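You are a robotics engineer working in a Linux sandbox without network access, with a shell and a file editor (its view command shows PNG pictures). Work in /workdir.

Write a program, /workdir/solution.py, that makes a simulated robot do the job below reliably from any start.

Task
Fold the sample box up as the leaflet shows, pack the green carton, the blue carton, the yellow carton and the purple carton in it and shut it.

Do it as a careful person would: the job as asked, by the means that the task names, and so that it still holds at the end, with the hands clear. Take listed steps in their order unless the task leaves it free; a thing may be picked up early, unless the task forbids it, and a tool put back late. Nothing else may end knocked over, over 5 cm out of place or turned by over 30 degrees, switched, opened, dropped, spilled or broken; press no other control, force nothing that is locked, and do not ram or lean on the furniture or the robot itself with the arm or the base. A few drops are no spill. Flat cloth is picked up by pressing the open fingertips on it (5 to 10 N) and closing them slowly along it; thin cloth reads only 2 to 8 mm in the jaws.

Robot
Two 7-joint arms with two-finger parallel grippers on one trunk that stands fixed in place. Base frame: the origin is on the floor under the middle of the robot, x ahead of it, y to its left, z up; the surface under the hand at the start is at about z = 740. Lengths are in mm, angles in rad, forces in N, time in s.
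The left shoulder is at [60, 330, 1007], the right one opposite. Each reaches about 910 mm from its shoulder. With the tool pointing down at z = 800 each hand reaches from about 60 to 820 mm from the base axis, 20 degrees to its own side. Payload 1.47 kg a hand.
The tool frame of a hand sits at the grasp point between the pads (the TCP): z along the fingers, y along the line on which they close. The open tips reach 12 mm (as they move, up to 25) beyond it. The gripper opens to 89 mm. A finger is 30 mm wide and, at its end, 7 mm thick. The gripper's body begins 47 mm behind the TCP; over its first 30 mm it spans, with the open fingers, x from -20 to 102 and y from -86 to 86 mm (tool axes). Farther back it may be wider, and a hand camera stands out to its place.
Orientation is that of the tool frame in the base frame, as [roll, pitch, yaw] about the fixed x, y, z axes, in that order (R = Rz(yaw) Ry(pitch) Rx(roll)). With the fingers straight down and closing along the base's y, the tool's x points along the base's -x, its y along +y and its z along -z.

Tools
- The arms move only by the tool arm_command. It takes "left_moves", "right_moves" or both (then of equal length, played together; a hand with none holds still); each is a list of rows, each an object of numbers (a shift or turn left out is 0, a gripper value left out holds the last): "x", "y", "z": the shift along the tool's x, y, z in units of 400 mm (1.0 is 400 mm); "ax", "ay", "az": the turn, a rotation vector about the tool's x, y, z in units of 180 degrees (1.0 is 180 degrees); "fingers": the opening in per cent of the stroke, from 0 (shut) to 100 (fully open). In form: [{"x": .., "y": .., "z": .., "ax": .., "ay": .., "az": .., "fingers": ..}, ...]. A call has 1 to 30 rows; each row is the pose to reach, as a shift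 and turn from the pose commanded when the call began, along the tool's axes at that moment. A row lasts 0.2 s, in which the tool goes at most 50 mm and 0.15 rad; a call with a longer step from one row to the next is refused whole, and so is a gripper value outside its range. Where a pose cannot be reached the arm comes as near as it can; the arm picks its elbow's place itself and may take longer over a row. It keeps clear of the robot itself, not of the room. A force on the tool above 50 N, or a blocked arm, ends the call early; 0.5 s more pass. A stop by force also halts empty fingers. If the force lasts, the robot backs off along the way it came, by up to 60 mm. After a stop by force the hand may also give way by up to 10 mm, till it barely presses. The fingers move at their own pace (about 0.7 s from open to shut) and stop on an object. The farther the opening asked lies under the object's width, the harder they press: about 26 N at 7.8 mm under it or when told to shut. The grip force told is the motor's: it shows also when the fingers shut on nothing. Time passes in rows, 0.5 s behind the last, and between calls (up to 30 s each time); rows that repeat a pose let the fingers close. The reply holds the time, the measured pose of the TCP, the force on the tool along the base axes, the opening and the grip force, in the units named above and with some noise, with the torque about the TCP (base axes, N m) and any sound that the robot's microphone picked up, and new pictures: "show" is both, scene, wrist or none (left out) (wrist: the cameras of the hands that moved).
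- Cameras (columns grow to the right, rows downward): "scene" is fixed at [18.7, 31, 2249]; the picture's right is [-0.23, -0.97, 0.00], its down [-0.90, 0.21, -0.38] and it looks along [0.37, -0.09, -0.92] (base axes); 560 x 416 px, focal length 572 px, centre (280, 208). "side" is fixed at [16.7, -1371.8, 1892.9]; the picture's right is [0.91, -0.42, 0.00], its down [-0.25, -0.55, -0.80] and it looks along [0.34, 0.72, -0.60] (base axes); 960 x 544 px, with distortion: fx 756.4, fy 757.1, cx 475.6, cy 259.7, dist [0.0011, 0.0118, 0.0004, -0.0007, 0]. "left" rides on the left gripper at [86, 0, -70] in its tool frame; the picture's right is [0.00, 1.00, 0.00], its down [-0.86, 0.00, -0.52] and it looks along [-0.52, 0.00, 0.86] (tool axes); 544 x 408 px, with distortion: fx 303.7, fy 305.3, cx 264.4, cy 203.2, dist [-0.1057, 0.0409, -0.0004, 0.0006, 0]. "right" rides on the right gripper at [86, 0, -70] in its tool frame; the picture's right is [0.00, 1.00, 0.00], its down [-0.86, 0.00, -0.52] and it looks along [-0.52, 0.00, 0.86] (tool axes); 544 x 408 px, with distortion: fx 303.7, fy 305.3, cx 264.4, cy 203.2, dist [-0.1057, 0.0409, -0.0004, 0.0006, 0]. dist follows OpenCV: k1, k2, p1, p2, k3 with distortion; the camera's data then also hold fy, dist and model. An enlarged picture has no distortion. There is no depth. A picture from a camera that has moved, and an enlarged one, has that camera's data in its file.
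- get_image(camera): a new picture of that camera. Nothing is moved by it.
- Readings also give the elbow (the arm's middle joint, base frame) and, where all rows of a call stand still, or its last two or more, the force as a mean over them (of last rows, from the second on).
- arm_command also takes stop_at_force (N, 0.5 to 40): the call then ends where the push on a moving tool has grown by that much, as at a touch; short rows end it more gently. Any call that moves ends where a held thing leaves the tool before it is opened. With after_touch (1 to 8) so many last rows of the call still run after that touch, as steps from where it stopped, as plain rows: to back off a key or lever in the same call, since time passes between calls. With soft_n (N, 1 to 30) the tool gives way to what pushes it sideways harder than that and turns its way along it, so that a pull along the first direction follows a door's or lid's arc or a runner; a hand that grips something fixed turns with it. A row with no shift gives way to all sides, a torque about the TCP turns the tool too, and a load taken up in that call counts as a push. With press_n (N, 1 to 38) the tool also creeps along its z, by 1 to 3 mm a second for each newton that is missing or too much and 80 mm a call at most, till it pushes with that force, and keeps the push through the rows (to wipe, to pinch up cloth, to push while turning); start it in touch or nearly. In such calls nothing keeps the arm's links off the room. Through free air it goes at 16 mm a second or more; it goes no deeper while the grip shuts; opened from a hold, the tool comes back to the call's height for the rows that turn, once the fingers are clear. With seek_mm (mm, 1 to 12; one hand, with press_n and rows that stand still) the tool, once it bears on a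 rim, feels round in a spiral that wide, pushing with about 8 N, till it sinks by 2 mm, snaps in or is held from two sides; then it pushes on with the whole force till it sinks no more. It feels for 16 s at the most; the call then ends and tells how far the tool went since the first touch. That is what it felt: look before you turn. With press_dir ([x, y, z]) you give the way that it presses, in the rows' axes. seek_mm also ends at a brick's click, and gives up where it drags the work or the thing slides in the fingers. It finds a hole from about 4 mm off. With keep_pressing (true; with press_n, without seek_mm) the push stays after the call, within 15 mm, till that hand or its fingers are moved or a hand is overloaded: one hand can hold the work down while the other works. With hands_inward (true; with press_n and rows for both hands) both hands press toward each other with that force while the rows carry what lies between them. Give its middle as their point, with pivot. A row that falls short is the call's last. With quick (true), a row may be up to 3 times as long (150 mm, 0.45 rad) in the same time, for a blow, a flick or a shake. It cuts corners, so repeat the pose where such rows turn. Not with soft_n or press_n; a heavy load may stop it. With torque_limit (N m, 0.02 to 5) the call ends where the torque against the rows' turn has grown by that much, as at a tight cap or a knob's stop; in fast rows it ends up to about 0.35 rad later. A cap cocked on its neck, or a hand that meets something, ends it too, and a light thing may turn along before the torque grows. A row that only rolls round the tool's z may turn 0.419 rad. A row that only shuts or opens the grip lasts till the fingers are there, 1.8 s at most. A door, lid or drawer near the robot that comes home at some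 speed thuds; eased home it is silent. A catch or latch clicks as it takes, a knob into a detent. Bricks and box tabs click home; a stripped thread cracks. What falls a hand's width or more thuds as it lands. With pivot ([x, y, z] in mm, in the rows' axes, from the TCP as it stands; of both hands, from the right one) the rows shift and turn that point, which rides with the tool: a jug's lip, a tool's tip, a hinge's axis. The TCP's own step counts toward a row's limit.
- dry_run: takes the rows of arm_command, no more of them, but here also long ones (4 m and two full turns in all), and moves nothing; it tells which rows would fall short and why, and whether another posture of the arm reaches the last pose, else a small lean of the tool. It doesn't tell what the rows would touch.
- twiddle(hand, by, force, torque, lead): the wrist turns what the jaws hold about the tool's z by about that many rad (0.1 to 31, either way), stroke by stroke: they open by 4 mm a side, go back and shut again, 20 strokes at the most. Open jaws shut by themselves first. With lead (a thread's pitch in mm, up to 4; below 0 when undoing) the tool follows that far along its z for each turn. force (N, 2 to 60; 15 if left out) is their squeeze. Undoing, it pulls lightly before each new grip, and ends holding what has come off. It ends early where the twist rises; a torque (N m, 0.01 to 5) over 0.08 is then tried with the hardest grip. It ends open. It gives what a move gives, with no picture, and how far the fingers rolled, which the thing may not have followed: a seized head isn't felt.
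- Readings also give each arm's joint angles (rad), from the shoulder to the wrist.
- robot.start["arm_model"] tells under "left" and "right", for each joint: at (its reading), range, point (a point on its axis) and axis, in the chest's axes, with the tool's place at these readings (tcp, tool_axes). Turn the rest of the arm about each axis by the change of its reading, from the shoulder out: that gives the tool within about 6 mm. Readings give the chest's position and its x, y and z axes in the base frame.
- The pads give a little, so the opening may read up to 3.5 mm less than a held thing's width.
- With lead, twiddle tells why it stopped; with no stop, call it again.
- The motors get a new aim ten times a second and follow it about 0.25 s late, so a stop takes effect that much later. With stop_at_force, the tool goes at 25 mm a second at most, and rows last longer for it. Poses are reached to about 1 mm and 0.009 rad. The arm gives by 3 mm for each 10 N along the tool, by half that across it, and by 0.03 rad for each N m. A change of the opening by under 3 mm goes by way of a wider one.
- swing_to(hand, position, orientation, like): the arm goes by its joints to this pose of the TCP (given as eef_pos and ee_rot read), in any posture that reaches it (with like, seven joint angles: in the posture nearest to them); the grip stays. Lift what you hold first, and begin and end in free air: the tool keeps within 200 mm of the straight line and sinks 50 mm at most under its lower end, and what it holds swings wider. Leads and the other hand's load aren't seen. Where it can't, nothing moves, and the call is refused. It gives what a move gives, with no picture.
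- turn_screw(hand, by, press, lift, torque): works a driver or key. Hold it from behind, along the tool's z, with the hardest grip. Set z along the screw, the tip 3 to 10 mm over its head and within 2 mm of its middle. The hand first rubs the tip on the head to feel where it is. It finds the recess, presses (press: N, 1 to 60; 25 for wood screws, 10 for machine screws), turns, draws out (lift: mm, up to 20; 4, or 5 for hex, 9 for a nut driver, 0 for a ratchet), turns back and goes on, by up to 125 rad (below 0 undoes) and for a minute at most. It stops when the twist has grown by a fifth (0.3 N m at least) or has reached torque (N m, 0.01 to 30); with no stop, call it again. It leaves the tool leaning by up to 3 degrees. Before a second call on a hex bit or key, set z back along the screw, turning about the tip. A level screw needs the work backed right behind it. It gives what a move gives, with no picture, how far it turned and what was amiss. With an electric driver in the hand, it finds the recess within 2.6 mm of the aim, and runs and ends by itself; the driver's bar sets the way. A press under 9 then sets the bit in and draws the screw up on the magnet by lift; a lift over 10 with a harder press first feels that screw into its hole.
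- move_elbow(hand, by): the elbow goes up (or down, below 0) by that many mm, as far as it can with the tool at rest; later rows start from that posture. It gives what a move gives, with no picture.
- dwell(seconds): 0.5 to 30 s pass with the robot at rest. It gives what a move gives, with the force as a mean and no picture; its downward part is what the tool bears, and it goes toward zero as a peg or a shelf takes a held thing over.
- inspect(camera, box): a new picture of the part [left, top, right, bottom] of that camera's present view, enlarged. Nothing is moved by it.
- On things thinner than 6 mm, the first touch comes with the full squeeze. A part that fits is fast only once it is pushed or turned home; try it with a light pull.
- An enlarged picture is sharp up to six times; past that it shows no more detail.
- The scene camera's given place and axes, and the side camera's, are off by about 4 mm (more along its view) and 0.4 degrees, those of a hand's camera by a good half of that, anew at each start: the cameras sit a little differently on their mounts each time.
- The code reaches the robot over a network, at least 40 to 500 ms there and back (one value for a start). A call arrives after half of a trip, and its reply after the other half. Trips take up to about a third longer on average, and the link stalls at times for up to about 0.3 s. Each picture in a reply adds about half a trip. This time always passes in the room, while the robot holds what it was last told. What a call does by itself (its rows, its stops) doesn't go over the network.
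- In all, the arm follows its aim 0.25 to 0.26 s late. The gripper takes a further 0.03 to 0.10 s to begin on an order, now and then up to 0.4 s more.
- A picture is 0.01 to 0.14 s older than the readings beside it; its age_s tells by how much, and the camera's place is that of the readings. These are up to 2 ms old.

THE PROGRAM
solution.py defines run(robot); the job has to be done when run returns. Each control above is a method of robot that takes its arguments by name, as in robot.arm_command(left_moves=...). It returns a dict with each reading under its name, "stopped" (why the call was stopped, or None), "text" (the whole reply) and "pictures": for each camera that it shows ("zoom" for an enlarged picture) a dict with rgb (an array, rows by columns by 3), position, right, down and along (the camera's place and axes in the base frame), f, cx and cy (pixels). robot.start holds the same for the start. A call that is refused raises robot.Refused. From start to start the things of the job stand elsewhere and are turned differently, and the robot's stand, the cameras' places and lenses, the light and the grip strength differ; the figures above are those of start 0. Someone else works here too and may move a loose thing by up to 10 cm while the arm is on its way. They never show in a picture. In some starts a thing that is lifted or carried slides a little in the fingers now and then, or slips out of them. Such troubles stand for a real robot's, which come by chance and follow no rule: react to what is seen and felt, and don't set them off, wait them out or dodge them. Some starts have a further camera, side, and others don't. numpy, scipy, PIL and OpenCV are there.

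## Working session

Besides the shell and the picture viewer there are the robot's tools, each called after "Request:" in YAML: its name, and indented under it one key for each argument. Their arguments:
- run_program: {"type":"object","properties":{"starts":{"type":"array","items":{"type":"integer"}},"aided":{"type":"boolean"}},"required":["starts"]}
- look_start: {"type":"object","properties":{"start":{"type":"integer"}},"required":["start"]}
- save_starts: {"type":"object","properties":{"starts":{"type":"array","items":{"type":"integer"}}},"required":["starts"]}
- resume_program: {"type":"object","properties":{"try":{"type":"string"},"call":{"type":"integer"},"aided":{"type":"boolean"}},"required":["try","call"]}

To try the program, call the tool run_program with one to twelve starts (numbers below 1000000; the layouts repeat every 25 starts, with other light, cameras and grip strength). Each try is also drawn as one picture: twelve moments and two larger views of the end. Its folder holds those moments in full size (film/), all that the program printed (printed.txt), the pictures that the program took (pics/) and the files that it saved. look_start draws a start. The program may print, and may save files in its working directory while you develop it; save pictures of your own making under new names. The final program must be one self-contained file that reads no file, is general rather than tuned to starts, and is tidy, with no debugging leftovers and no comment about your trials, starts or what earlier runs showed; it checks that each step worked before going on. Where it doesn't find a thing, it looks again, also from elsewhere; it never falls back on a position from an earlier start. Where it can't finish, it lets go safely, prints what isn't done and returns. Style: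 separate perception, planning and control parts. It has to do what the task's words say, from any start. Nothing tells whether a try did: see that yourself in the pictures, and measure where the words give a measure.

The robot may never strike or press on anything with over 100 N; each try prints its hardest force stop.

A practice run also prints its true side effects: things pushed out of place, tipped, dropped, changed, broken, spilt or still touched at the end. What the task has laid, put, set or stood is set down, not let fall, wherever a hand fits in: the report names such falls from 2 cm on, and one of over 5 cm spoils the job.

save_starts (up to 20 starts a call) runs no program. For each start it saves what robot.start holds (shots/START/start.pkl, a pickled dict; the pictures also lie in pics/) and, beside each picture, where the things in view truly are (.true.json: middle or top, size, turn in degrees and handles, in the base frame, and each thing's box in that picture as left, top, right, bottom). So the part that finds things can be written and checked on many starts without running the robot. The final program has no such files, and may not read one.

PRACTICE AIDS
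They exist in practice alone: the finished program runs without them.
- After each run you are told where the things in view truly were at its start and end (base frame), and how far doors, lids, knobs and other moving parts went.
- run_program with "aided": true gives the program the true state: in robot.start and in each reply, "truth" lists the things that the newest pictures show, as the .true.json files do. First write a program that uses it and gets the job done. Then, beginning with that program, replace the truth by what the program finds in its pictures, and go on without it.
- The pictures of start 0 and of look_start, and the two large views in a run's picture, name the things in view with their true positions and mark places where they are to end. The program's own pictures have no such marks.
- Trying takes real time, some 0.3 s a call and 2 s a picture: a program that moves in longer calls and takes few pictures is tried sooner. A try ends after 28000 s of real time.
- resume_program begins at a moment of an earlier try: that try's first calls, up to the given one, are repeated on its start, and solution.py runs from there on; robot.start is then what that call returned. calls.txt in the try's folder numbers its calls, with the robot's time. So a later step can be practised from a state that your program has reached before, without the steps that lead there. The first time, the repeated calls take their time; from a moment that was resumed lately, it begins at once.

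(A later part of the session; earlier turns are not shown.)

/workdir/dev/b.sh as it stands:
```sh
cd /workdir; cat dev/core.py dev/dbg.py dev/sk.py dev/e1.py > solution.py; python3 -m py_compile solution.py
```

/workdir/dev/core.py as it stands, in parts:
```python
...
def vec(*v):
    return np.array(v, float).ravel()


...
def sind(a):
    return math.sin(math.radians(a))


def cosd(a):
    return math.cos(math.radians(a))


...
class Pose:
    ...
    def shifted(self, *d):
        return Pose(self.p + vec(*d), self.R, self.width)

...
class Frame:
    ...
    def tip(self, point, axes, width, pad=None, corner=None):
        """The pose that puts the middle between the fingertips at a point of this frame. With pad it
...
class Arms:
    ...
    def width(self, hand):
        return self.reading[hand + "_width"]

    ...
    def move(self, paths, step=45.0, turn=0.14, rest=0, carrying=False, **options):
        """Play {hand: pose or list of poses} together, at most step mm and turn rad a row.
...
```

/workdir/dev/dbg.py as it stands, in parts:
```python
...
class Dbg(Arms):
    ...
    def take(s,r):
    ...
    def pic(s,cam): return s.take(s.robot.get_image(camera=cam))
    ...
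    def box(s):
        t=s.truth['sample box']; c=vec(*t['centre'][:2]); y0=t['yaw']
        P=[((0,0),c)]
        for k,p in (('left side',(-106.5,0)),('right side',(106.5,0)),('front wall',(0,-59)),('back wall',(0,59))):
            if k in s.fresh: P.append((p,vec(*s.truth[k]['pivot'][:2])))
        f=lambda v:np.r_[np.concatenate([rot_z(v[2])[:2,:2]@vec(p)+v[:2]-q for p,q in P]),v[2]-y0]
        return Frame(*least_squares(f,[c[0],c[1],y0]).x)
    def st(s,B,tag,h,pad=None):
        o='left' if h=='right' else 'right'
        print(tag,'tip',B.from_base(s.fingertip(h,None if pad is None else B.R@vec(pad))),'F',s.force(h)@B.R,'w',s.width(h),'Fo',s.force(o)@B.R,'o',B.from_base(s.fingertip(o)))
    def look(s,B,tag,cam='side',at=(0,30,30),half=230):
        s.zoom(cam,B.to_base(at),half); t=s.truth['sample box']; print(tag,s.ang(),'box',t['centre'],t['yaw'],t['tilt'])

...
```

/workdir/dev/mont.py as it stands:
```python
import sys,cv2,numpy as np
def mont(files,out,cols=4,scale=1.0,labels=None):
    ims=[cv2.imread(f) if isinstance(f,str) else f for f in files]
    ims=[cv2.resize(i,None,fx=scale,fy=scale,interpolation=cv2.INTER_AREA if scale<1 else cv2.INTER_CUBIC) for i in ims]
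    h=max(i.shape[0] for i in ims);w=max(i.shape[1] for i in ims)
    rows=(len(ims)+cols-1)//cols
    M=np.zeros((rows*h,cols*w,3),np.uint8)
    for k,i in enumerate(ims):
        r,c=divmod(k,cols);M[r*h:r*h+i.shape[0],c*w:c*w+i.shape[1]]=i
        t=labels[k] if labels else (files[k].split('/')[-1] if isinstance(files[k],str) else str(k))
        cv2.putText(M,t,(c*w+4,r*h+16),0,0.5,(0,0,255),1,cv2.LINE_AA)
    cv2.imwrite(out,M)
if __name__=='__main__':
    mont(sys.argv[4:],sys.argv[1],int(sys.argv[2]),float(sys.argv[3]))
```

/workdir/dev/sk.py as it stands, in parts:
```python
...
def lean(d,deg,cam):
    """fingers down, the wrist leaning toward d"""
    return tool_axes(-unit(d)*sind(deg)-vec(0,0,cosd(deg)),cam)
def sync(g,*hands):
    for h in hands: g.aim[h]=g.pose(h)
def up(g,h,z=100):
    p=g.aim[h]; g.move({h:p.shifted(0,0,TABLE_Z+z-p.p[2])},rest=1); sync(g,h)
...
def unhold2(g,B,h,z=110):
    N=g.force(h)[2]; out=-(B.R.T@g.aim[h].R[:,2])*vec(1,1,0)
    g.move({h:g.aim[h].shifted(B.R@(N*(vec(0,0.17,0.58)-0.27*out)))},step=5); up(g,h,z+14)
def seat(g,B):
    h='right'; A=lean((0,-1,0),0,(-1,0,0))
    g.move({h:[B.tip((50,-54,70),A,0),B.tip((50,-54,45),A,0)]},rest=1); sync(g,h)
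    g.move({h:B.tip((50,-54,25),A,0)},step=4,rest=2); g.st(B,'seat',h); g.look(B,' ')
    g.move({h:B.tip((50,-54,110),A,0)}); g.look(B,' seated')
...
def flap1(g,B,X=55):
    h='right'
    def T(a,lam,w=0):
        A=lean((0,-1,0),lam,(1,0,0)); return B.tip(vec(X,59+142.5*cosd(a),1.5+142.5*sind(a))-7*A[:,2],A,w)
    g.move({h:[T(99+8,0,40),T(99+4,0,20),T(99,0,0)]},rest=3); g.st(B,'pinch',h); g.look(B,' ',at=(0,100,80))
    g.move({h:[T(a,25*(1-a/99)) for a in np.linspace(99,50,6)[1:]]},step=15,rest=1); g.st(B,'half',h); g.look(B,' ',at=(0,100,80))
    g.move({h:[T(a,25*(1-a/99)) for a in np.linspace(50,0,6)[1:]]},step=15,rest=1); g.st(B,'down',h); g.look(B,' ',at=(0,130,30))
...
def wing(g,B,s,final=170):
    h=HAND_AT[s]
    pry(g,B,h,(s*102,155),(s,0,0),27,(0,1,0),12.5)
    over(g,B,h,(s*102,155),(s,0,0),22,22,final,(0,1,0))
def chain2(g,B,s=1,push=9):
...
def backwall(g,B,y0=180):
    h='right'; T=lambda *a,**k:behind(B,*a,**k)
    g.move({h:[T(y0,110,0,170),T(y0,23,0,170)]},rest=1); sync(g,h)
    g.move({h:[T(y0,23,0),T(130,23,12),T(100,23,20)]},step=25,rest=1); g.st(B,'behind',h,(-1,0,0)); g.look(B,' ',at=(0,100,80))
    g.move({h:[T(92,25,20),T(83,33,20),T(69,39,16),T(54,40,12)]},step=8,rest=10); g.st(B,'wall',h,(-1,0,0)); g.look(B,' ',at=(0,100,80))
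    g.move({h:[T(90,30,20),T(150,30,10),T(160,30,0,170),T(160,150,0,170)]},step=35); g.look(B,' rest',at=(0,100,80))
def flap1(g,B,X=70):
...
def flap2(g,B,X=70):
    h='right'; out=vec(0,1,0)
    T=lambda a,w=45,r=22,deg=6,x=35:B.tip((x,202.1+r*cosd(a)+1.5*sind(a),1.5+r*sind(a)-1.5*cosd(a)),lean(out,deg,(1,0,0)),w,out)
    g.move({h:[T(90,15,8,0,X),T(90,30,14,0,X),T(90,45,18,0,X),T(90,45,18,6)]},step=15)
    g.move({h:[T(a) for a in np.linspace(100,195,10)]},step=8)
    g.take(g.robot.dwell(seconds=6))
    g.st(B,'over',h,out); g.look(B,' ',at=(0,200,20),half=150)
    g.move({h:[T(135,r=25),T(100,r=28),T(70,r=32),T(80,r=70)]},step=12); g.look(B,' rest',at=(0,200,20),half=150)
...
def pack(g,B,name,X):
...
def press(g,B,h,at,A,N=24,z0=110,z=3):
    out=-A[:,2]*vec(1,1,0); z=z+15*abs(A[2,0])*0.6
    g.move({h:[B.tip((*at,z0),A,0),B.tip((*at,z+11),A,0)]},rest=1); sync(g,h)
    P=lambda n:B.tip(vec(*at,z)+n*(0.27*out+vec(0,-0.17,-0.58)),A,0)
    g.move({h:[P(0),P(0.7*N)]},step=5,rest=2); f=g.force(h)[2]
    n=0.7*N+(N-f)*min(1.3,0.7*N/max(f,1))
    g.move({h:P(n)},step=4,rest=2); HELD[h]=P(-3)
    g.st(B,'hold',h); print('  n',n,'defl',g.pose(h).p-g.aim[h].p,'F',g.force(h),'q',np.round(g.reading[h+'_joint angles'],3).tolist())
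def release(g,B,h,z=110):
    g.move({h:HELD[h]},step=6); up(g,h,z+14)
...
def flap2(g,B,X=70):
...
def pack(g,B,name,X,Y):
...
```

Request:
resume_program:
  try: "023_start0"
  call: 97
  aided: true

```text
start 0: the program ran to its end; ended at 471 s after 149 calls; force stops 0; side effects: sb box lid is still touched; picture: runs/033_start0/film.png
truly, at the start (base frame, mm): sample box middle [542.0, 40.0, 742.0], turned 166.0 degrees; green carton middle [721.0, 269.0, 750.0], turned -174.0 degrees; sample box inside top [541.0, 38.0, 743.0], turned 166.0 degrees; blue carton middle [690.0, 185.0, 750.0], turned -108.0 degrees; yellow carton middle [402.0, -325.0, 750.0], turned 160.0 degrees; purple carton middle [534.0, -446.0, 750.0], turned 95.0 degrees; sample box lid flap middle [490.0, -169.0, 742.0], turned to -0.0 degrees (shut 90.0, open 0.0); sample box right lid wing middle [394.0, -78.0, 742.0], turned to 0.0 degrees (shut 90.0, open 0.0); sample box lid middle [506.0, -104.0, 742.0], turned to 0.0 degrees (shut 90.0, open 0.0); sample box back wall middle [523.0, -35.0, 742.0], turned to -0.0 degrees (shut 90.0, open 0.0); sample box right back ear middle [403.0, -4.0, 742.0], turned to 0.0 degrees (shut 90.0, open 0.0); sample box left lid wing middle [616.0, -134.0, 742.0], turned to 0.0 degrees (shut 90.0, open 0.0); sample box left back ear middle [643.0, -64.0, 742.0], turned to 0.0 degrees (shut 90.0, open 0.0); sample box right side middle [421.0, 70.0, 742.0], turned to -0.0 degrees (shut 90.0, open 0.0); sample box left side middle [662.0, 10.0, 742.0], turned to -0.0 degrees (shut 90.0, open 0.0); sample box front wall middle [560.0, 114.0, 742.0], turned to -0.0 degrees (shut 90.0, open 0.0)
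truly, at the end (base frame, mm): sample box middle [426.0, -20.0, 741.0], turned -106.0 degrees; green carton middle [463.0, 19.0, 753.0], turned 165.0 degrees; sample box inside top [428.0, -21.0, 743.0], turned -106.0 degrees; blue carton middle [422.0, 30.0, 753.0], turned 164.0 degrees; yellow carton middle [439.0, -73.0, 753.0], turned 164.0 degrees; purple carton middle [399.0, -62.0, 753.0], turned 165.0 degrees; sample box lid flap middle [403.0, -14.0, 837.0], turned to 93.3 degrees (shut 90.0, open 0.0); sample box right lid wing middle [412.0, -121.0, 804.0], turned to 93.8 degrees (shut 90.0, open 0.0); sample box lid middle [450.0, -27.0, 812.0], turned to 57.6 degrees (shut 90.0, open 0.0); sample box wall top middle [372.0, -5.0, 776.0], turned to 92.5 degrees (shut 90.0, open 0.0); sample box right front ear middle [349.0, -87.0, 759.0], turned to 89.4 degrees (shut 90.0, open 0.0); sample box right side middle [397.0, -123.0, 759.0], turned to 90.2 degrees (shut 90.0, open 0.0); sample box inner wall middle [376.0, -6.0, 759.0], turned to 86.3 degrees (shut 90.0, open 0.0); sample box front wall middle [369.0, -4.0, 759.0], turned to 89.1 degrees (shut 90.0, open 0.0); sample box right back ear middle [455.0, -118.0, 759.0], turned to 93.3 degrees (shut 90.0, open 0.0); sample box back wall middle [486.0, -37.0, 759.0], turned to 80.6 degrees (shut 90.0, open 0.0)
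truly, parts that move: sample box lid flap turns from 90 (shut) to 0 (open) degrees: -0 at the start, -6.4 to 172 on the way, 93.3 at the end; sample box right lid wing turns from 90 (shut) to 0 (open) degrees: 0 at the start, 0 to 159.1 on the way, 93.8 at the end; sample box lid turns from 90 (shut) to 0 (open) degrees: 0 at the start, -0.1 to 77.5 on the way, 57.6 at the end; sample box back wall turns from 90 (shut) to 0 (open) degrees: -0 at the start, -0 to 91.4 on the way, 80.6 at the end; sample box right back ear turns from 90 (shut) to 0 (open) degrees: 0 at the start, 0 to 100.2 on the way, 93.3 at the end; sample box left lid wing turns from 90 (shut) to 0 (open) degrees: 0 at the start, 0 to 151.6 on the way, 89.3 at the end; sample box left back ear turns from 90 (shut) to 0 (open) degrees: 0 at the start, 0 to 93.5 on the way, 93.2 at the end; sample box right side turns from 90 (shut) to 0 (open) degrees: -0 at the start, -0 to 90.3 on the way, 90.2 at the end
.0] -90.0 0
120 tip [ 45.9  20.5 117. ] F [0.5 5.1 4.2] w 71.7 Fo [-2.3 -3.4 17.5] o [-60.4 -54.8  41.2]
  lbe=93 ls=90 wt=92 rfe=90 iw=86 fw=89 lid=45 llw=89 rlw=94 lf=103 box [447.0, -24.0, 741.0] -91.0 0
135 tip [ 49.4  14.  113.7] F [ 6.2 14.2 17.4] w 74.8 Fo [-3.4 -8.3 17.5] o [-61.1 -56.5  40.9]
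  lbe=93 ls=90 wt=92 rfe=89 iw=86 fw=89 lid=53 llw=89 rlw=94 lf=96 box [442.0, -26.0, 741.0] -94.0 0
150 tip [ 45.2 -15.7  81.9] F [0.5 0.7 2.2] w 70.2 Fo [-0.7  0.6  0.2] o [-189.9  -90.8  114.4]
  bw=80 wt=92 rfe=89 iw=86 fw=89 rs=90 rbe=93 lid=63 rlw=94 lf=83 box [437.0, -21.0, 741.0] -106.0 0
160 tip [ 44.8 -22.5  68.6] F [0.3 1.1 2.6] w 69.7 Fo [-0.3 -0.3  0.7] o [-189.9  -90.8  114.4]
  bw=85 wt=92 rfe=89 iw=86 fw=89 rs=90 rbe=93 lid=69 rlw=94 lf=83 box [437.0, -21.0, 741.0] -106.0 0
168 tip [ 45.1 -26.   56.3] F [-0.   1.2  1.5] w 69.7 Fo [-0.3  0.3 -0.2] o [-189.9  -90.8  114.4]
  bw=87 wt=92 rfe=89 iw=86 fw=89 rs=90 rbe=93 lid=78 rlw=94 lf=83 box [437.0, -21.0, 741.0] -106.0 0
174 tip [ 44.1 -23.1  52.3] F [1.  2.9 8.4] w 71.6 Fo [-0.   0.3  0. ] o [-189.9  -90.8  114.4]
  bw=91 wt=92 rfe=89 iw=86 fw=89 rs=90 rbe=93 lid=74 rlw=94 lf=87 box [437.0, -21.0, 741.0] -106.0 0
180 tip [ 43.2 -22.1  44.8] F [-1.8  4.7 11.4] w 74.2 Fo [ 0.1  0.2 -1.2] o [-189.9  -90.8  114.4]
  bw=91 wt=92 iw=86 fw=89 rs=90 rbe=94 lid=74 llw=89 rlw=94 lf=88 box [428.0, -20.0, 741.0] -106.0 0
184 tip [ 43.2 -20.2  41.9] F [-0.4  4.4 16.8] w 76.0 Fo [ 0.2 -0.7  0.3] o [-189.9  -90.9  114.4]
  bw=91 wt=92 iw=86 fw=91 rs=90 rbe=100 lid=74 llw=89 rlw=94 lf=91 box [427.0, -20.0, 741.0] -106.0 0
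   ! stopped in row 4 (right hand): the held thing left the tool; the commanded pose is now the measured one
180 tip [ 44.  -25.8  40.7] F [-1.3  1.7  4. ] w 72.3 Fo [-0.1 -0.2  0.4] o [-189.9  -90.8  114.4]
  bw=91 wt=92 rfe=89 iw=86 fw=89 rs=90 rbe=100 lid=75 rlw=94 lf=93 box [426.0, -20.0, 741.0] -106.0 0
175 tip [ 45.3 -28.9  45.7] F [-1.1 -0.4  1.6] w 70.3 Fo [-0.6  0.5  0.1] o [-189.9  -90.9  114.4]
  bw=91 wt=92 rfe=89 iw=86 fw=89 rs=90 rbe=94 lid=75 rlw=94 lf=93 box [426.0, -20.0, 741.0] -106.0 0
165 tip [ 45.  -25.3  61.3] F [ 0.5 -0.1  2. ] w 70.3 Fo [0.6 0.1 0.2] o [-189.9  -90.8  114.4]
  bw=86 wt=92 rfe=89 iw=86 fw=89 rs=90 rbe=93 lid=71 rlw=94 lf=93 box [426.0, -20.0, 741.0] -106.0 0
150 tip [ 45.5 -16.6  81.5] F [1.1 1.1 0.4] w 69.7 Fo [-0.1  0.1  0.5] o [-189.9  -90.8  114.4]
  bw=81 wt=92 rfe=89 iw=86 fw=89 rs=90 rbe=93 lid=58 rlw=94 lf=93 box [426.0, -20.0, 741.0] -106.0 0
```

```bash
cd /workdir; sed -n 20,72p runs/033_start0/printed.txt | cut -c1-200; ls runs/033_start0/pics | grep png | tail -16 | tr '\n' ' '; grep -n "" runs/033_start0/calls.txt | sed -n 205,222p; P=runs/033_start0/pics; python3 dev/mont.py dev/m1.png 3 0.55 $(ls $P/*zoom.png | tail -14 | head -9)
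```

```text
  lbe=93 ls=90 bw=0 wt=92 rfe=89 iw=86 fw=89 lid=4 rlw=1 lf=86 box [451.0, -23.0, 741.0] -90.0 0
free lbe=93 ls=90 wt=92 rfe=89 iw=86 fw=89 rbe=93 lid=10 rlw=1 lf=86 box [450.0, -23.0, 762.0] -90.0 16
hold tip [-54.2 135.7   5.9] F [-3.5 -6.2 30.2] w 0.4 Fo [ 0.5  2.  -1.9] o [ 70.6 198.4   5.7]
  n 33.81132075471698 defl [ 6.  -2.7 20.7] F [-6.2  3.5 30.2] q [0.597, 0.641, -0.148, 1.78, 0.44, 0.654, 1.719]
held lbe=93 ls=90 bw=10 wt=92 iw=86 rbe=93 lid=10 llw=1 rlw=1 lf=90 box [451.0, -22.0, 769.0] -90.0 20
over tip [ 35.1 183.7   3.3] F [2.5 1.9 6.3] w 46.0 Fo [-2.9 -4.2 28.3] o [-54.1 135.6   5.3]
  lbe=93 ls=90 bw=10 iw=86 rs=90 rbe=93 lid=10 llw=1 rlw=1 lf=172 box [452.0, -22.0, 768.0] -90.0 20
 rest lbe=93 ls=90 bw=10 wt=92 iw=86 rbe=93 lid=10 llw=1 rlw=1 lf=102 box [452.0, -22.0, 768.0] -90.0 20
edge tip [129.6 156.6   0.6] F [13.2 -2.9  4.7] w 47.7 Fo [-3.  -4.3 28.3] o [-54.1 135.8   5.3]
lift tip [114.5 157.   23.9] F [ 9.3 -3.2  8.7] w 47.4 Fo [-3.7 -4.1 27.7] o [-54.2 135.8   5.3]
over tip [ 82.6 157.2  10.6] F [ 3.9 -0.9  2.2] w 45.5 Fo [-3.2 -5.1 27.4] o [-54.1 136.    5.3]
  lbe=93 ls=90 bw=10 iw=86 rs=90 rbe=93 lid=10 llw=1 rlw=159 lf=102 box [452.0, -22.0, 768.0] -90.0 20
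wing lbe=93 ls=90 bw=10 iw=86 rs=90 rbe=93 lid=10 llw=1 rlw=94 lf=102 box [452.0, -22.0, 768.0] -90.0 20
hold tip [ 50.6 140.7   5.2] F [ 1.7 -8.2 30.4] w 0.3 Fo [-1.8 -2.2 26.6] o [-54.  136.2   5.4]
  n 31.857777777777777 defl [ 5.7  1.2 18.8] F [-8.2 -1.7 30.4] q [-2.096, -0.803, 2.358, 1.765, 0.984, 0.906, 1.337]
edge tip [-127.3  154.8    0.7] F [-10.6  -2.7   4.3] w 47.7 Fo [ 2.  -7.2 29.9] o [ 50.7 140.9   5.2]
lift tip [-112.1  155.2   23.5] F [-8.5 -3.5  7. ] w 46.9 Fo [ 1.7 -7.7 30.7] o [ 50.8 141.1   5.1]
over tip [-80.6 155.7  12.9] F [-0.6 -1.2  3.2] w 45.3 Fo [ 1.6 -6.5 29. ] o [ 50.7 141.5   5.4]
  lbe=93 ls=90 bw=10 iw=86 rs=90 rbe=93 lid=11 llw=152 rlw=94 lf=102 box [453.0, -23.0, 769.0] -90.0 21
wing lbe=93 ls=90 bw=10 rfe=89 rs=90 rbe=93 lid=11 llw=89 rlw=94 lf=102 box [453.0, -23.0, 769.0] -90.0 21
free lbe=93 ls=90 bw=11 wt=92 rs=90 rbe=93 lid=14 llw=89 rlw=94 lf=102 box [448.0, -23.0, 741.0] -90.0 0
free lbe=93 ls=90 wt=92 rfe=89 iw=86 fw=89 rs=90 rbe=93 llw=89 rlw=94 box [448.0, -23.0, 741.0] -90.0 0
green w 70.1
 weight [ 0.3  0.6 -1.2]
 set tip [-47.   25.6  12.8] F [ 0.3 -0.2 -1.1] w 70.1 Fo [ 0.3  0.  -0.3] o [258.8 -20.9 170.1]
 packed lbe=93 ls=90 bw=11 wt=92 iw=86 fw=89 rs=90 rbe=93 llw=89 rlw=94 box [448.0, -23.0, 741.0] -90.0 0
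  [-46.7  26.5  13. ]
blue w 69.9
 weight [-0.1  0.2 -0.7]
 set tip [-47.  -15.1  11.2] F [ 0.  -0.2 -0.8] w 69.9 Fo [ 1.1 -0.8 -0.2] o [258.5 -21.3 170.1]
 packed lbe=93 ls=90 bw=11 wt=92 iw=86 fw=89 rs=90 rbe=93 llw=89 rlw=94 box [448.0, -23.0, 741.0] -90.0 0
  [-47.7 -16.4  13. ]
yellow w 69.8
 weight [-0.4 -0.6 -1.4]
 set tip [47.1 27.8 12.6] F [ 0.5  0.  -1. ] w 69.8 Fo [-0.6 -0.1  0.5] o [-261.5  -21.8  169.8]
 packed lbe=93 ls=90 bw=11 wt=92 iw=86 fw=89 rs=90 rbe=93 llw=89 rlw=94 box [448.0, -23.0, 741.0] -90.0 0
  [47.1 27.  13. ]
purple w 70.0
 weight [ 0.1  0.1 -0.1]
 set tip [ 46.8 -13.5  12.1] F [1.9 0.  3.5] w 70.0 Fo [-1.1 -0.  -0.1] o [-261.2  -21.7  169.6]
 packed lbe=93 ls=90 bw=11 wt=92 iw=86 fw=89 rs=90 rbe=93 llw=89 rlw=94 box [448.0, -23.0, 741.0] -90.0 0
  [ 47.2 -14.   13. ]
CLOSE 416.8
hold tip [-60.8 -54.2  41.1] F [-2.4 -2.7 15.4] w 0.1 Fo [-0.   1.1 -0.4] o [259.4 -21.1 169.9]
  n 9.086092715231787 defl [3.2 0.2 7.5] F [-2.7  2.4 15.4] q [0.471, 0.122, 0.195, 2.482, 0.468, 0.41, 1.812]
held lbe=93 ls=90 bw=11 wt=92 rfe=90 iw=86 fw=91 rs=90 rbe=93 llw=89 box [449.0, -23.0, 741.0] -90.0 0
edge tip [ 44.7 190.4  27.9] F [-0.9  1.3  0.2] w 70.9 Fo [-1.8 -3.2 16.7] o [-60.7 -53.9  41.1]
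up tip [ 45.4  67.5 122.1] F [0.8 1.4 1.3] w 70.4 Fo [-2.6 -3.1 16. ] o [-60.6 -53.8  41.1]
  lbe=93 ls=90 wt=92 iw=86 fw=91 rbe=93 lid=38 llw=89 rlw=94 lf=102 box [449.0, -23.0, 741.0] -90.0 0
120 tip [ 45.9  20.5 117. ] F [0.5 5.1 4.2] w 71.7 Fo [-2.3 -3.4 17.5] o [-60.4 -54.8  41.2]
  lbe=93 ls=90 wt=92 rfe=90 iw=86 fw=89 lid=45 llw=89 rlw=94 lf=103 box [447.0, -24.0, 741.0] -91.0 0
135 tip [ 49.4  14.  113.7] F [ 6.2 14.2 17.4] w 74.8 Fo [-3.4 -8.3 17.5] o [-61.1 -56.5  40.9]
  lbe=93 ls=90 wt=92 rfe=89 iw=86 fw=89 lid=53 llw=89 rlw=94 lf=96 box [442.0, -26.0, 741.0] -94.0 0
244_zoom.png 254_zoom.png 258_zoom.png 263_zoom.png 265_zoom.png 267_zoom.png 271_zoom.png 273_zoom.png 275_zoom.png 277_zoom.png 279_zoom.png 282_zoom.png 286_zoom.png 288_zoom.png 290_zoom.png 292_zoom.png 205:205 410.1 s arm_command
206:206 411.8 s arm_command
207:207 413.3 s arm_command
208:208 415.1 s arm_command
209:209 416.8 s arm_command
210:210 416.9 s inspect
211:211 420.7 s arm_command
212:212 422.8 s arm_command
213:213 424.0 s arm_command
214:214 424.2 s inspect
215:215 427.9 s arm_command
216:216 429.6 s arm_command
217:217 432.4 s arm_command
218:218 432.6 s inspect
219:219 434.8 s arm_command
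220:220 434.9 s inspect
221:221 436.8 s arm_command
222:222 437.0 s inspect
```

View /workdir/dev/m1.png

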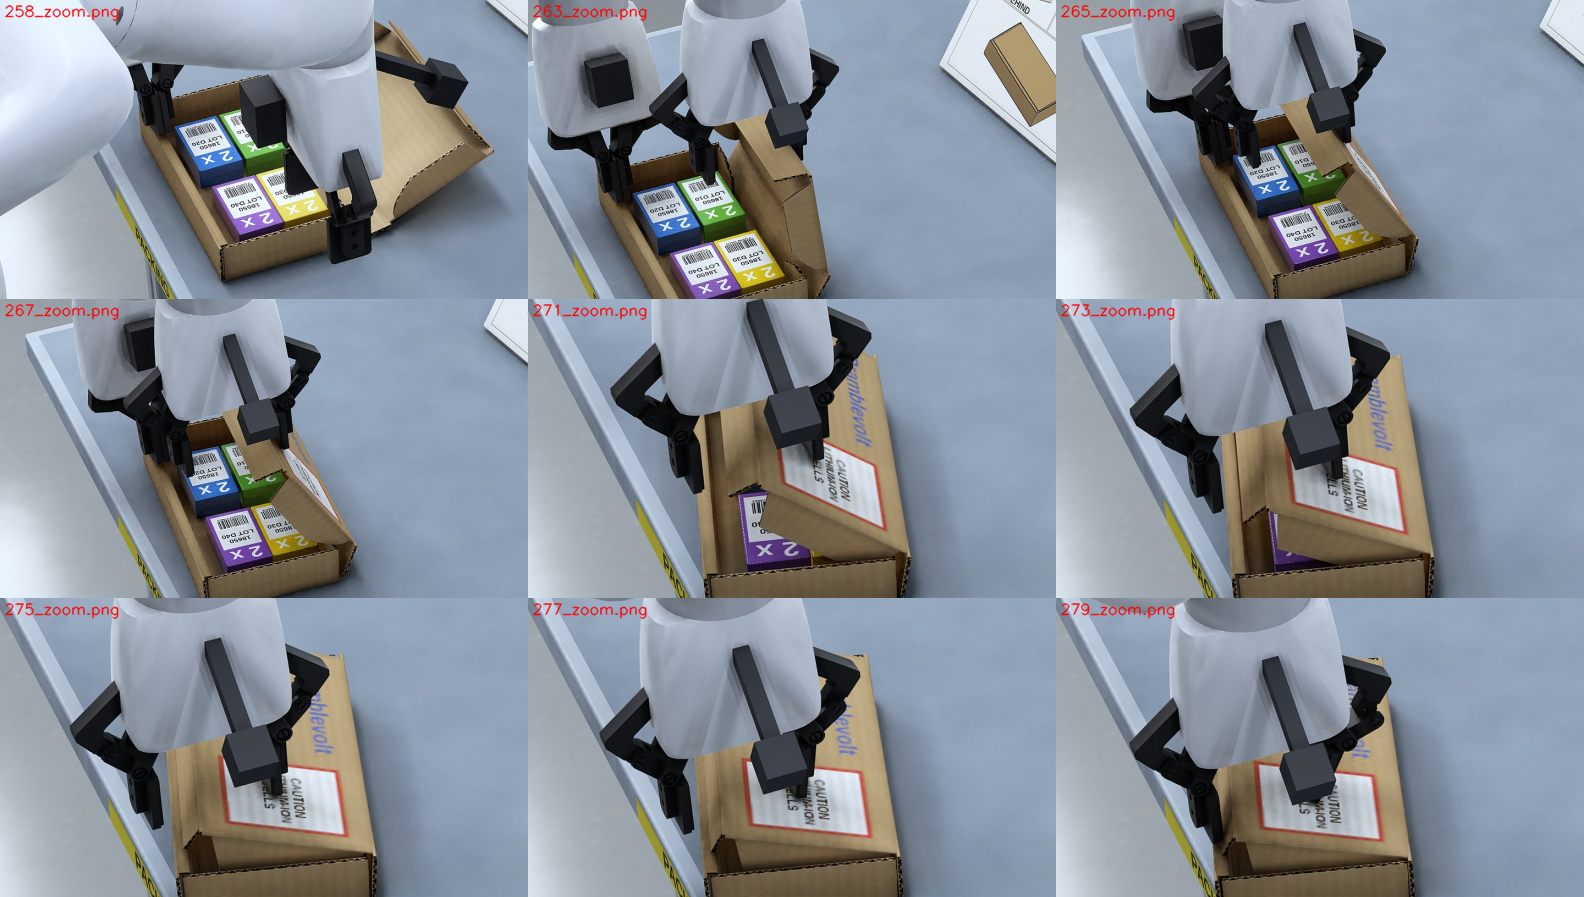

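```bash
cd /workdir
cat >> dev/sk.py <<'E'
def shut(g,B,X=0):
    h='right'; out=vec(0,1,0)
    def T(a,p,dz=0): return B.tip((X,60.5+141*cosd(a)-p,1.5+141*sind(a)-14+dz),lean(out,6*max(0,1-a/50),(1,0,0)),70,out)
    def U(a,r=88): return B.tip((X,59+r*cosd(a)+1.5*sind(a),36.5+r*sind(a)-1.5*cosd(a)),lean(out,0,(1,0,0)),70,out)
    g.move({h:[B.tip((150,120,170),lean(out,0,(1,0,0)),70),T(16,-16,110),T(16,-16)]},rest=1); sync(g,h)
    g.move({h:[T(16,7)]},step=5); g.st(B,'edge',h,out)
    g.move({h:[T(a,8*(1-a/150),-6*a/90) for a in (20,25,32,40,48,56,64,72,80,86)]},step=22,rest=1); g.st(B,'up',h,out); g.look(B,' ',at=(0,100,80))
    g.move({h:[U(a) for a in (100,110,120)]},step=15,rest=1); g.st(B,'120',h,out); g.look(B,' ',at=(0,30,60))
    g.move({h:[U(a) for a in (128,135)]},step=15,rest=1); g.st(B,'135',h,out); g.look(B,' ',at=(0,30,60))
    for a in (150,160,168,174,180,184):
        g.move({h:U(a)},step=6,rest=1); g.st(B,str(a),h,out); g.look(B,' ',at=(0,0,40),half=170)
    g.take(g.robot.dwell(seconds=10))
    for a in (180,175,165,150):
        g.move({h:U(a)},step=4,rest=2); g.st(B,str(a),h,out); g.look(B,' ',at=(0,0,40),half=170)
E
cat > dev/e1.py <<'E'

def run(robot):
    g=Dbg(robot); g.pic('scene'); B=g.box(); g.look(B,'start'); B=g.box()
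    shut(g,B)
E
sh dev/b.sh
```

```text
(no output)
```

Request:
resume_program:
  try: "033_start0"
  call: 210
  aided: true

```text
start 0: the program ran to its end; ended at 455 s after 32 calls; force stops 0; side effects: none; picture: runs/034_start0/film.png
truly, at the start (base frame, mm): sample box middle [542.0, 40.0, 742.0], turned 166.0 degrees; green carton middle [721.0, 269.0, 750.0], turned -174.0 degrees; sample box inside top [541.0, 38.0, 743.0], turned 166.0 degrees; blue carton middle [690.0, 185.0, 750.0], turned -108.0 degrees; yellow carton middle [402.0, -325.0, 750.0], turned 160.0 degrees; purple carton middle [534.0, -446.0, 750.0], turned 95.0 degrees; sample box lid flap middle [490.0, -169.0, 742.0], turned to -0.0 degrees (shut 90.0, open 0.0); sample box right lid wing middle [394.0, -78.0, 742.0], turned to 0.0 degrees (shut 90.0, open 0.0); sample box lid middle [506.0, -104.0, 742.0], turned to 0.0 degrees (shut 90.0, open 0.0); sample box back wall middle [523.0, -35.0, 742.0], turned to -0.0 degrees (shut 90.0, open 0.0); sample box right back ear middle [403.0, -4.0, 742.0], turned to 0.0 degrees (shut 90.0, open 0.0); sample box left lid wing middle [616.0, -134.0, 742.0], turned to 0.0 degrees (shut 90.0, open 0.0); sample box left back ear middle [643.0, -64.0, 742.0], turned to 0.0 degrees (shut 90.0, open 0.0); sample box right side middle [421.0, 70.0, 742.0], turned to -0.0 degrees (shut 90.0, open 0.0); sample box left side middle [662.0, 10.0, 742.0], turned to -0.0 degrees (shut 90.0, open 0.0); sample box front wall middle [560.0, 114.0, 742.0], turned to -0.0 degrees (shut 90.0, open 0.0)
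truly, at the end (base frame, mm): sample box middle [453.0, -24.0, 741.0], turned -90.0 degrees; green carton middle [475.0, 24.0, 753.0], turned 180.0 degrees; sample box inside top [454.0, -24.0, 743.0], turned -90.0 degrees; blue carton middle [433.0, 24.0, 753.0], turned 180.0 degrees; yellow carton middle [474.0, -70.0, 753.0], turned 180.0 degrees; purple carton middle [433.0, -70.0, 753.0], turned 180.0 degrees; sample box wall top middle [397.0, -23.0, 776.0], turned to 92.4 degrees (shut 90.0, open 0.0); sample box inner wall middle [401.0, -23.0, 759.0], turned to 86.5 degrees (shut 90.0, open 0.0); sample box front wall middle [393.0, -23.0, 759.0], turned to 89.1 degrees (shut 90.0, open 0.0); sample box right front ear middle [397.0, -109.0, 759.0], turned to 89.4 degrees (shut 90.0, open 0.0); sample box right side middle [453.0, -130.0, 759.0], turned to 90.2 degrees (shut 90.0, open 0.0); sample box left side middle [453.0, 83.0, 759.0], turned to 90.3 degrees (shut 90.0, open 0.0); sample box right back ear middle [507.0, -110.0, 759.0], turned to 93.1 degrees (shut 90.0, open 0.0); sample box left back ear middle [507.0, 63.0, 759.0], turned to 93.3 degrees (shut 90.0, open 0.0); sample box back wall middle [530.0, -24.0, 742.0], turned to 0.6 degrees (shut 90.0, open 0.0); sample box lid middle [601.0, -24.0, 742.0], turned to -0.0 degrees (shut 90.0, open 0.0)
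truly, parts that move: sample box lid flap turns from 90 (shut) to 0 (open) degrees: -0 at the start, -0 to 0.3 on the way, 0.3 at the end; sample box right lid wing turns from 90 (shut) to 0 (open) degrees: 0 at the start, 0 to 159.7 on the way, 94.2 at the end; sample box lid turns from 90 (shut) to 0 (open) degrees: 0 at the start, -1.3 to 0.2 on the way, -0 at the end; sample box back wall turns from 90 (shut) to 0 (open) degrees: -0 at the start, -0 to 1.2 on the way, 0.6 at the end; sample box right back ear turns from 90 (shut) to 0 (open) degrees: 0 at the start, 0 to 93.2 on the way, 93.1 at the end; sample box left lid wing turns from 90 (shut) to 0 (open) degrees: 0 at the start, 0 to 150.1 on the way, 88.3 at the end; sample box left back ear turns from 90 (shut) to 0 (open) degrees: 0 at the start, 0 to 93.5 on the way, 93.3 at the end; sample box right side turns from 90 (shut) to 0 (open) degrees: -0 at the start, -0 to 90.3 on the way, 90.2 at the end
  0.1 -0.4] o [-262.1  -25.8  169.3]
  rs=90 ls=90 rbe=93 lbe=93 rlw=94 wt=92 iw=86 fw=89 bw=1 lid=-0 box [453.0, -24.0, 741.0] -90.0 0
120 tip [  0.6  16.8 113.7] F [-0.7  1.  -0.5] w 70.3 Fo [-0.7 -0.2  0. ] o [-262.   -25.7  169.4]
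  rs=90 ls=90 rbe=93 lbe=93 wt=92 iw=86 fw=89 bw=1 rfe=89 lid=-0 box [453.0, -24.0, 741.0] -90.0 0
135 tip [  0.5  -1.6 100.4] F [ 0.2 -0.5  0.9] w 70.3 Fo [ 0.5 -0.1  0.1] o [-262.   -25.7  169.3]
  rs=90 ls=90 rbe=93 lbe=93 wt=92 iw=86 fw=89 bw=1 rfe=89 lid=-0 box [453.0, -24.0, 741.0] -90.0 0
150 tip [  0.6 -16.4  82. ] F [0.9 0.  0.1] w 70.3 Fo [-0.6 -0.  -0.4] o [-262.   -25.7  169.4]
  rs=90 ls=90 rbe=93 lbe=93 wt=92 iw=86 fw=89 bw=1 rfe=89 lid=-0 box [453.0, -24.0, 741.0] -90.0 0
160 tip [  1.1 -23.1  68. ] F [-0.3  0.5 -1. ] w 70.3 Fo [ 0.3 -0.2  0.8] o [-262.   -25.7  169.4]
  rs=90 ls=90 rbe=93 lbe=93 wt=92 iw=86 fw=89 bw=1 rfe=89 lid=-0 box [453.0, -24.0, 741.0] -90.0 0
168 tip [  1.4 -26.   56.7] F [0.6 0.5 0.2] w 70.3 Fo [-0.2  0.3  1. ] o [-262.   -25.7  169.4]
  rs=90 ls=90 rbe=93 lbe=93 wt=92 iw=86 fw=89 bw=1 rfe=89 lid=-0 box [453.0, -24.0, 741.0] -90.0 0
174 tip [  1.  -28.2  47.5] F [0.6 0.6 0.3] w 70.3 Fo [ 0.8 -0.3 -0.6] o [-262.   -25.7  169.4]
  rs=90 ls=90 rbe=93 lbe=93 wt=92 iw=86 fw=89 bw=1 rfe=89 lid=-0 box [453.0, -24.0, 741.0] -90.0 0
180 tip [  1.5 -28.2  38.1] F [ 0.2  0.8 -0.1] w 70.3 Fo [ 0.9 -0.2  0.2] o [-262.   -25.7  169.4]
  rs=90 ls=90 rbe=93 lbe=93 wt=92 iw=86 fw=89 bw=1 rfe=89 lid=-0 box [453.0, -24.0, 741.0] -90.0 0
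184 tip [  1.1 -28.2  32.5] F [-0.3  1.2  0.1] w 70.3 Fo [0.3 0.1 0.3] o [-262.   -25.7  169.4]
  rs=90 ls=90 rbe=93 lbe=93 wt=92 iw=86 fw=89 bw=1 rfe=89 lid=-0 box [453.0, -24.0, 741.0] -90.0 0
180 tip [  1.1 -28.6  38.4] F [-0.2  0.5 -0.1] w 70.3 Fo [-0.6 -0.7  0.5] o [-262.   -25.7  169.4]
  rs=90 ls=90 rbe=93 lbe=93 wt=92 iw=86 fw=89 bw=1 rfe=89 lid=-0 box [453.0, -24.0, 741.0] -90.0 0
175 tip [  1.  -28.6  46.2] F [ 0.4 -0.3 -0.4] w 70.3 Fo [ 0.  -1.3 -0.3] o [-262.   -25.7  169.4]
  rs=90 ls=90 rbe=93 lbe=93 wt=92 iw=86 fw=89 bw=1 rfe=89 lid=-0 box [453.0, -24.0, 741.0] -90.0 0
165 tip [  1.  -25.1  61.1] F [-0.1  0.1 -0.1] w 70.3 Fo [-0.5 -0.1 -0.3] o [-262.   -25.7  169.4]
  rs=90 ls=90 rbe=93 lbe=93 wt=92 iw=86 fw=89 bw=1 rfe=89 lid=-0 box [453.0, -24.0, 741.0] -90.0 0
150 tip [  0.7 -16.5  82.3] F [ 0.  -0.8 -0.1] w 70.3 Fo [ 0.6 -0.7 -0.5] o [-262.   -25.7  169.4]
  rs=90 ls=90 rbe=93 lbe=93 wt=92 iw=86 fw=89 bw=1 rfe=89 lid=-0 box [453.0, -24.0, 741.0] -90.0 0
```

```bash
cd /workdir
cat > dev/e1.py <<'E'

def run(robot):
    g=Dbg(robot); B=g.box()
    seat(g,B)
    g.move({'right':B.tip((150,0,110),lean((1,0,0),0,(0,1,0)),50)})
    unhold2(g,B,'left'); AL=lean((-1,0,0),12,(-1,0,0))
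    press(g,B,'left',(-30,-22),AL,30,90); g.look(B,'held'); B=g.box()
    chain2(g,B); B=g.box(); backwall(g,B); B=g.box(); flap1(g,B)
    if g.width('right')<0.5: return
    release(g,B,'left',110); g.look(B,'free',at=(0,100,30))
    press(g,B,'left',(-55,135),AL,32,110); g.look(B,'held',at=(0,100,30))
    flap2(g,B)
    wing(g,B,1,165); g.look(B,'wing',at=(0,100,30))
    press(g,B,'right',(50,140),lean((1,0,0),12,(1,0,0)),32,90)
    release(g,B,'left',90)
    wing(g,B,-1,168); g.look(B,'wing',at=(0,100,30))
    up(g,'left',120); release(g,B,'right',110); g.look(B,'free',at=(0,100,30)); B=g.box()
    g.move({'right':B.tip((260,-20,170),lean((1,0,0),0,(0,1,0)),80),'left':B.tip((-260,-20,170),lean((1,0,0),0,(0,1,0)),80)})
    g.pic('scene'); g.look(B,'free'); B=g.box()
    for name,X,Y in (('green',-47,27),('blue',-47,-15),('yellow',47,27),('purple',47,-15)):
        pack(g,B,name,X,Y); B=g.box()
    print('CLOSE',g.reading['time_s'])
    shut(g,B)
    g.move({'right':g.aim['right'].shifted(0,0,100)}); g.move({'right':g.aim['right'].shifted(0,-250,0)}); g.take(robot.dwell(seconds=10)); g.look(B,'end')
E
sh dev/b.sh
```

```text
(no output)
```

Request:
resume_program:
  try: "023_start0"
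  call: 97
  aided: true

```text
start 0: the program ran to its end; ended at 472 s after 146 calls; force stops 0; side effects: none; picture: runs/035_start0/film.png
truly, at the start (base frame, mm): sample box middle [542.0, 40.0, 742.0], turned 166.0 degrees; green carton middle [721.0, 269.0, 750.0], turned -174.0 degrees; sample box inside top [541.0, 38.0, 743.0], turned 166.0 degrees; blue carton middle [690.0, 185.0, 750.0], turned -108.0 degrees; yellow carton middle [402.0, -325.0, 750.0], turned 160.0 degrees; purple carton middle [534.0, -446.0, 750.0], turned 95.0 degrees; sample box lid flap middle [490.0, -169.0, 742.0], turned to -0.0 degrees (shut 90.0, open 0.0); sample box right lid wing middle [394.0, -78.0, 742.0], turned to 0.0 degrees (shut 90.0, open 0.0); sample box lid middle [506.0, -104.0, 742.0], turned to 0.0 degrees (shut 90.0, open 0.0); sample box back wall middle [523.0, -35.0, 742.0], turned to -0.0 degrees (shut 90.0, open 0.0); sample box right back ear middle [403.0, -4.0, 742.0], turned to 0.0 degrees (shut 90.0, open 0.0); sample box left lid wing middle [616.0, -134.0, 742.0], turned to 0.0 degrees (shut 90.0, open 0.0); sample box left back ear middle [643.0, -64.0, 742.0], turned to 0.0 degrees (shut 90.0, open 0.0); sample box right side middle [421.0, 70.0, 742.0], turned to -0.0 degrees (shut 90.0, open 0.0); sample box left side middle [662.0, 10.0, 742.0], turned to -0.0 degrees (shut 90.0, open 0.0); sample box front wall middle [560.0, 114.0, 742.0], turned to -0.0 degrees (shut 90.0, open 0.0)
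truly, at the end (base frame, mm): sample box middle [449.0, -22.0, 741.0], turned -90.0 degrees; green carton middle [476.0, 25.0, 753.0], turned 180.0 degrees; sample box inside top [451.0, -22.0, 743.0], turned -90.0 degrees; blue carton middle [433.0, 25.0, 753.0], turned -180.0 degrees; yellow carton middle [476.0, -69.0, 753.0], turned 180.0 degrees; purple carton middle [436.0, -69.0, 753.0], turned 180.0 degrees; sample box left lid wing middle [501.0, 80.0, 819.0], turned to 92.3 degrees (shut 90.0, open 0.0); sample box right lid wing middle [500.0, -123.0, 819.0], turned to 94.0 degrees (shut 90.0, open 0.0); sample box left side middle [449.0, 85.0, 759.0], turned to 90.2 degrees (shut 90.0, open 0.0); sample box right side middle [449.0, -128.0, 759.0], turned to 90.2 degrees (shut 90.0, open 0.0); sample box right front ear middle [393.0, -107.0, 759.0], turned to 89.4 degrees (shut 90.0, open 0.0); sample box left back ear middle [505.0, 64.0, 759.0], turned to 88.5 degrees (shut 90.0, open 0.0); sample box right back ear middle [504.0, -108.0, 759.0], turned to 90.1 degrees (shut 90.0, open 0.0); sample box lid flap middle [485.0, -22.0, 866.0], turned to 101.9 degrees (shut 90.0, open 0.0); sample box lid middle [513.0, -22.0, 821.0], turned to 55.3 degrees (shut 90.0, open 0.0); sample box wall top middle [393.0, -22.0, 776.0], turned to 91.4 degrees (shut 90.0, open 0.0)
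truly, parts that move: sample box lid flap turns from 90 (shut) to 0 (open) degrees: -0 at the start, -6.3 to 172 on the way, 101.9 at the end; sample box right lid wing turns from 90 (shut) to 0 (open) degrees: 0 at the start, 0 to 159.5 on the way, 94 at the end; sample box lid turns from 90 (shut) to 0 (open) degrees: 0 at the start, -0.1 to 93 on the way, 55.3 at the end; sample box back wall turns from 90 (shut) to 0 (open) degrees: -0 at the start, -0 to 90.9 on the way, 79.6 at the end; sample box right back ear turns from 90 (shut) to 0 (open) degrees: 0 at the start, 0 to 93.2 on the way, 90.1 at the end; sample box left lid wing turns from 90 (shut) to 0 (open) degrees: 0 at the start, 0 to 157 on the way, 92.3 at the end; sample box left back ear turns from 90 (shut) to 0 (open) degrees: 0 at the start, 0 to 93.5 on the way, 88.5 at the end; sample box right side turns from 90 (shut) to 0 (open) degrees: -0 at the start, -0 to 90.3 on the way, 90.2 at the end
1.0] -90.0 0
120 tip [  0.9  17.3 113.7] F [-0.3  1.1 -0.3] w 70.6 Fo [-0.1 -0.3  0.2] o [-261.9  -21.7  170.2]
  bw=73 wt=91 rfe=89 iw=87 fw=89 rs=90 lid=51 llw=93 rlw=94 lf=102 box [448.0, -22.0, 741.0] -90.0 0
135 tip [ 1.2 -1.3 99.6] F [ 0.4 -0.1  1.1] w 70.6 Fo [ 0.8 -0.3 -0.7] o [-261.8  -21.7  170.2]
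  bw=80 wt=91 rfe=89 iw=87 fw=89 rs=90 lid=56 llw=92 rlw=94 lf=102 box [448.0, -22.0, 741.0] -90.0 0
150 tip [  1.2 -16.   82.4] F [-0.2 -0.8  1.4] w 70.6 Fo [0.6 0.3 0.9] o [-261.9  -21.7  170.2]
  bw=90 wt=91 rfe=89 iw=87 fw=89 rs=90 lid=59 llw=92 rlw=94 lf=102 box [449.0, -22.0, 741.0] -90.0 0
160 tip [  1.7 -22.1  68.3] F [-1.2  1.   2.1] w 70.6 Fo [ 0.   0.  -0.6] o [-261.9  -21.7  170.2]
  bw=91 wt=91 rfe=89 iw=87 fw=89 rs=90 lid=68 llw=92 rlw=94 lf=102 box [449.0, -22.0, 741.0] -90.0 0
168 tip [  1.6 -25.8  56.6] F [ 0.6 -0.2  1.9] w 70.6 Fo [-0.2 -0.2  0. ] o [-261.9  -21.7  170.2]
  bw=91 wt=91 rfe=89 iw=87 fw=89 rs=90 lid=76 llw=92 rlw=94 lf=102 box [449.0, -22.0, 741.0] -90.0 0
174 tip [  1.1 -27.   48.1] F [-0.  -0.1  0.6] w 70.6 Fo [0.1 0.3 0.8] o [-261.9  -21.7  170.2]
  bw=91 wt=91 rfe=89 iw=87 fw=89 rs=90 lid=82 llw=92 rlw=94 lf=102 box [449.0, -22.0, 741.0] -90.0 0
180 tip [  1.6 -28.   37.9] F [-0.8  0.7  0.4] w 70.6 Fo [ 0.1 -0.2 -0.5] o [-261.9  -21.7  170.2]
  bw=91 wt=91 rfe=89 iw=87 fw=89 rs=90 lid=89 llw=92 rlw=94 lf=102 box [449.0, -22.0, 741.0] -90.0 0
184 tip [  1.4 -27.8  32.8] F [ 0.9 -0.1  2. ] w 70.6 Fo [ 0.3  0.2 -0.7] o [-261.9  -21.7  170.2]
  bw=91 wt=91 rfe=89 iw=87 fw=89 rs=90 lid=93 llw=92 rlw=94 lf=102 box [449.0, -22.0, 741.0] -90.0 0
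180 tip [  1.3 -28.3  38.8] F [-0.8 -0.9  1.3] w 70.6 Fo [-0.5  0.3  0.2] o [-261.9  -21.7  170.2]
  bw=90 wt=91 rfe=89 iw=87 fw=89 rs=90 lid=90 llw=92 rlw=94 lf=102 box [449.0, -22.0, 741.0] -90.0 0
175 tip [  1.3 -27.8  46.5] F [0.2 0.2 0.3] w 70.6 Fo [-0.3  0.2  0.3] o [-261.9  -21.7  170.2]
  bw=88 wt=91 rfe=89 iw=87 fw=89 rs=90 lid=86 llw=92 rlw=94 lf=102 box [449.0, -22.0, 741.0] -90.0 0
165 tip [  1.5 -24.9  61.1] F [0.3 0.4 1. ] w 70.6 Fo [0.  0.3 0.4] o [-261.9  -21.7  170.2]
  bw=84 wt=91 rfe=89 iw=87 fw=89 rs=90 lid=80 llw=92 rlw=94 lf=102 box [449.0, -22.0, 741.0] -90.0 0
150 tip [  1.2 -15.7  82.6] F [-1.4 -0.8  1.7] w 70.6 Fo [ 0.7 -1.   0.2] o [-261.9  -21.7  170.2]
  bw=80 wt=91 rfe=89 iw=87 fw=89 rs=90 lid=71 llw=92 rlw=94 lf=102 box [449.0, -22.0, 741.0] -90.0 0
end lbe=88 ls=90 wt=91 rfe=89 rs=90 rbe=90 lid=55 llw=92 rlw=94 lf=102 box [449.0, -22.0, 741.0] -90.0 0
```

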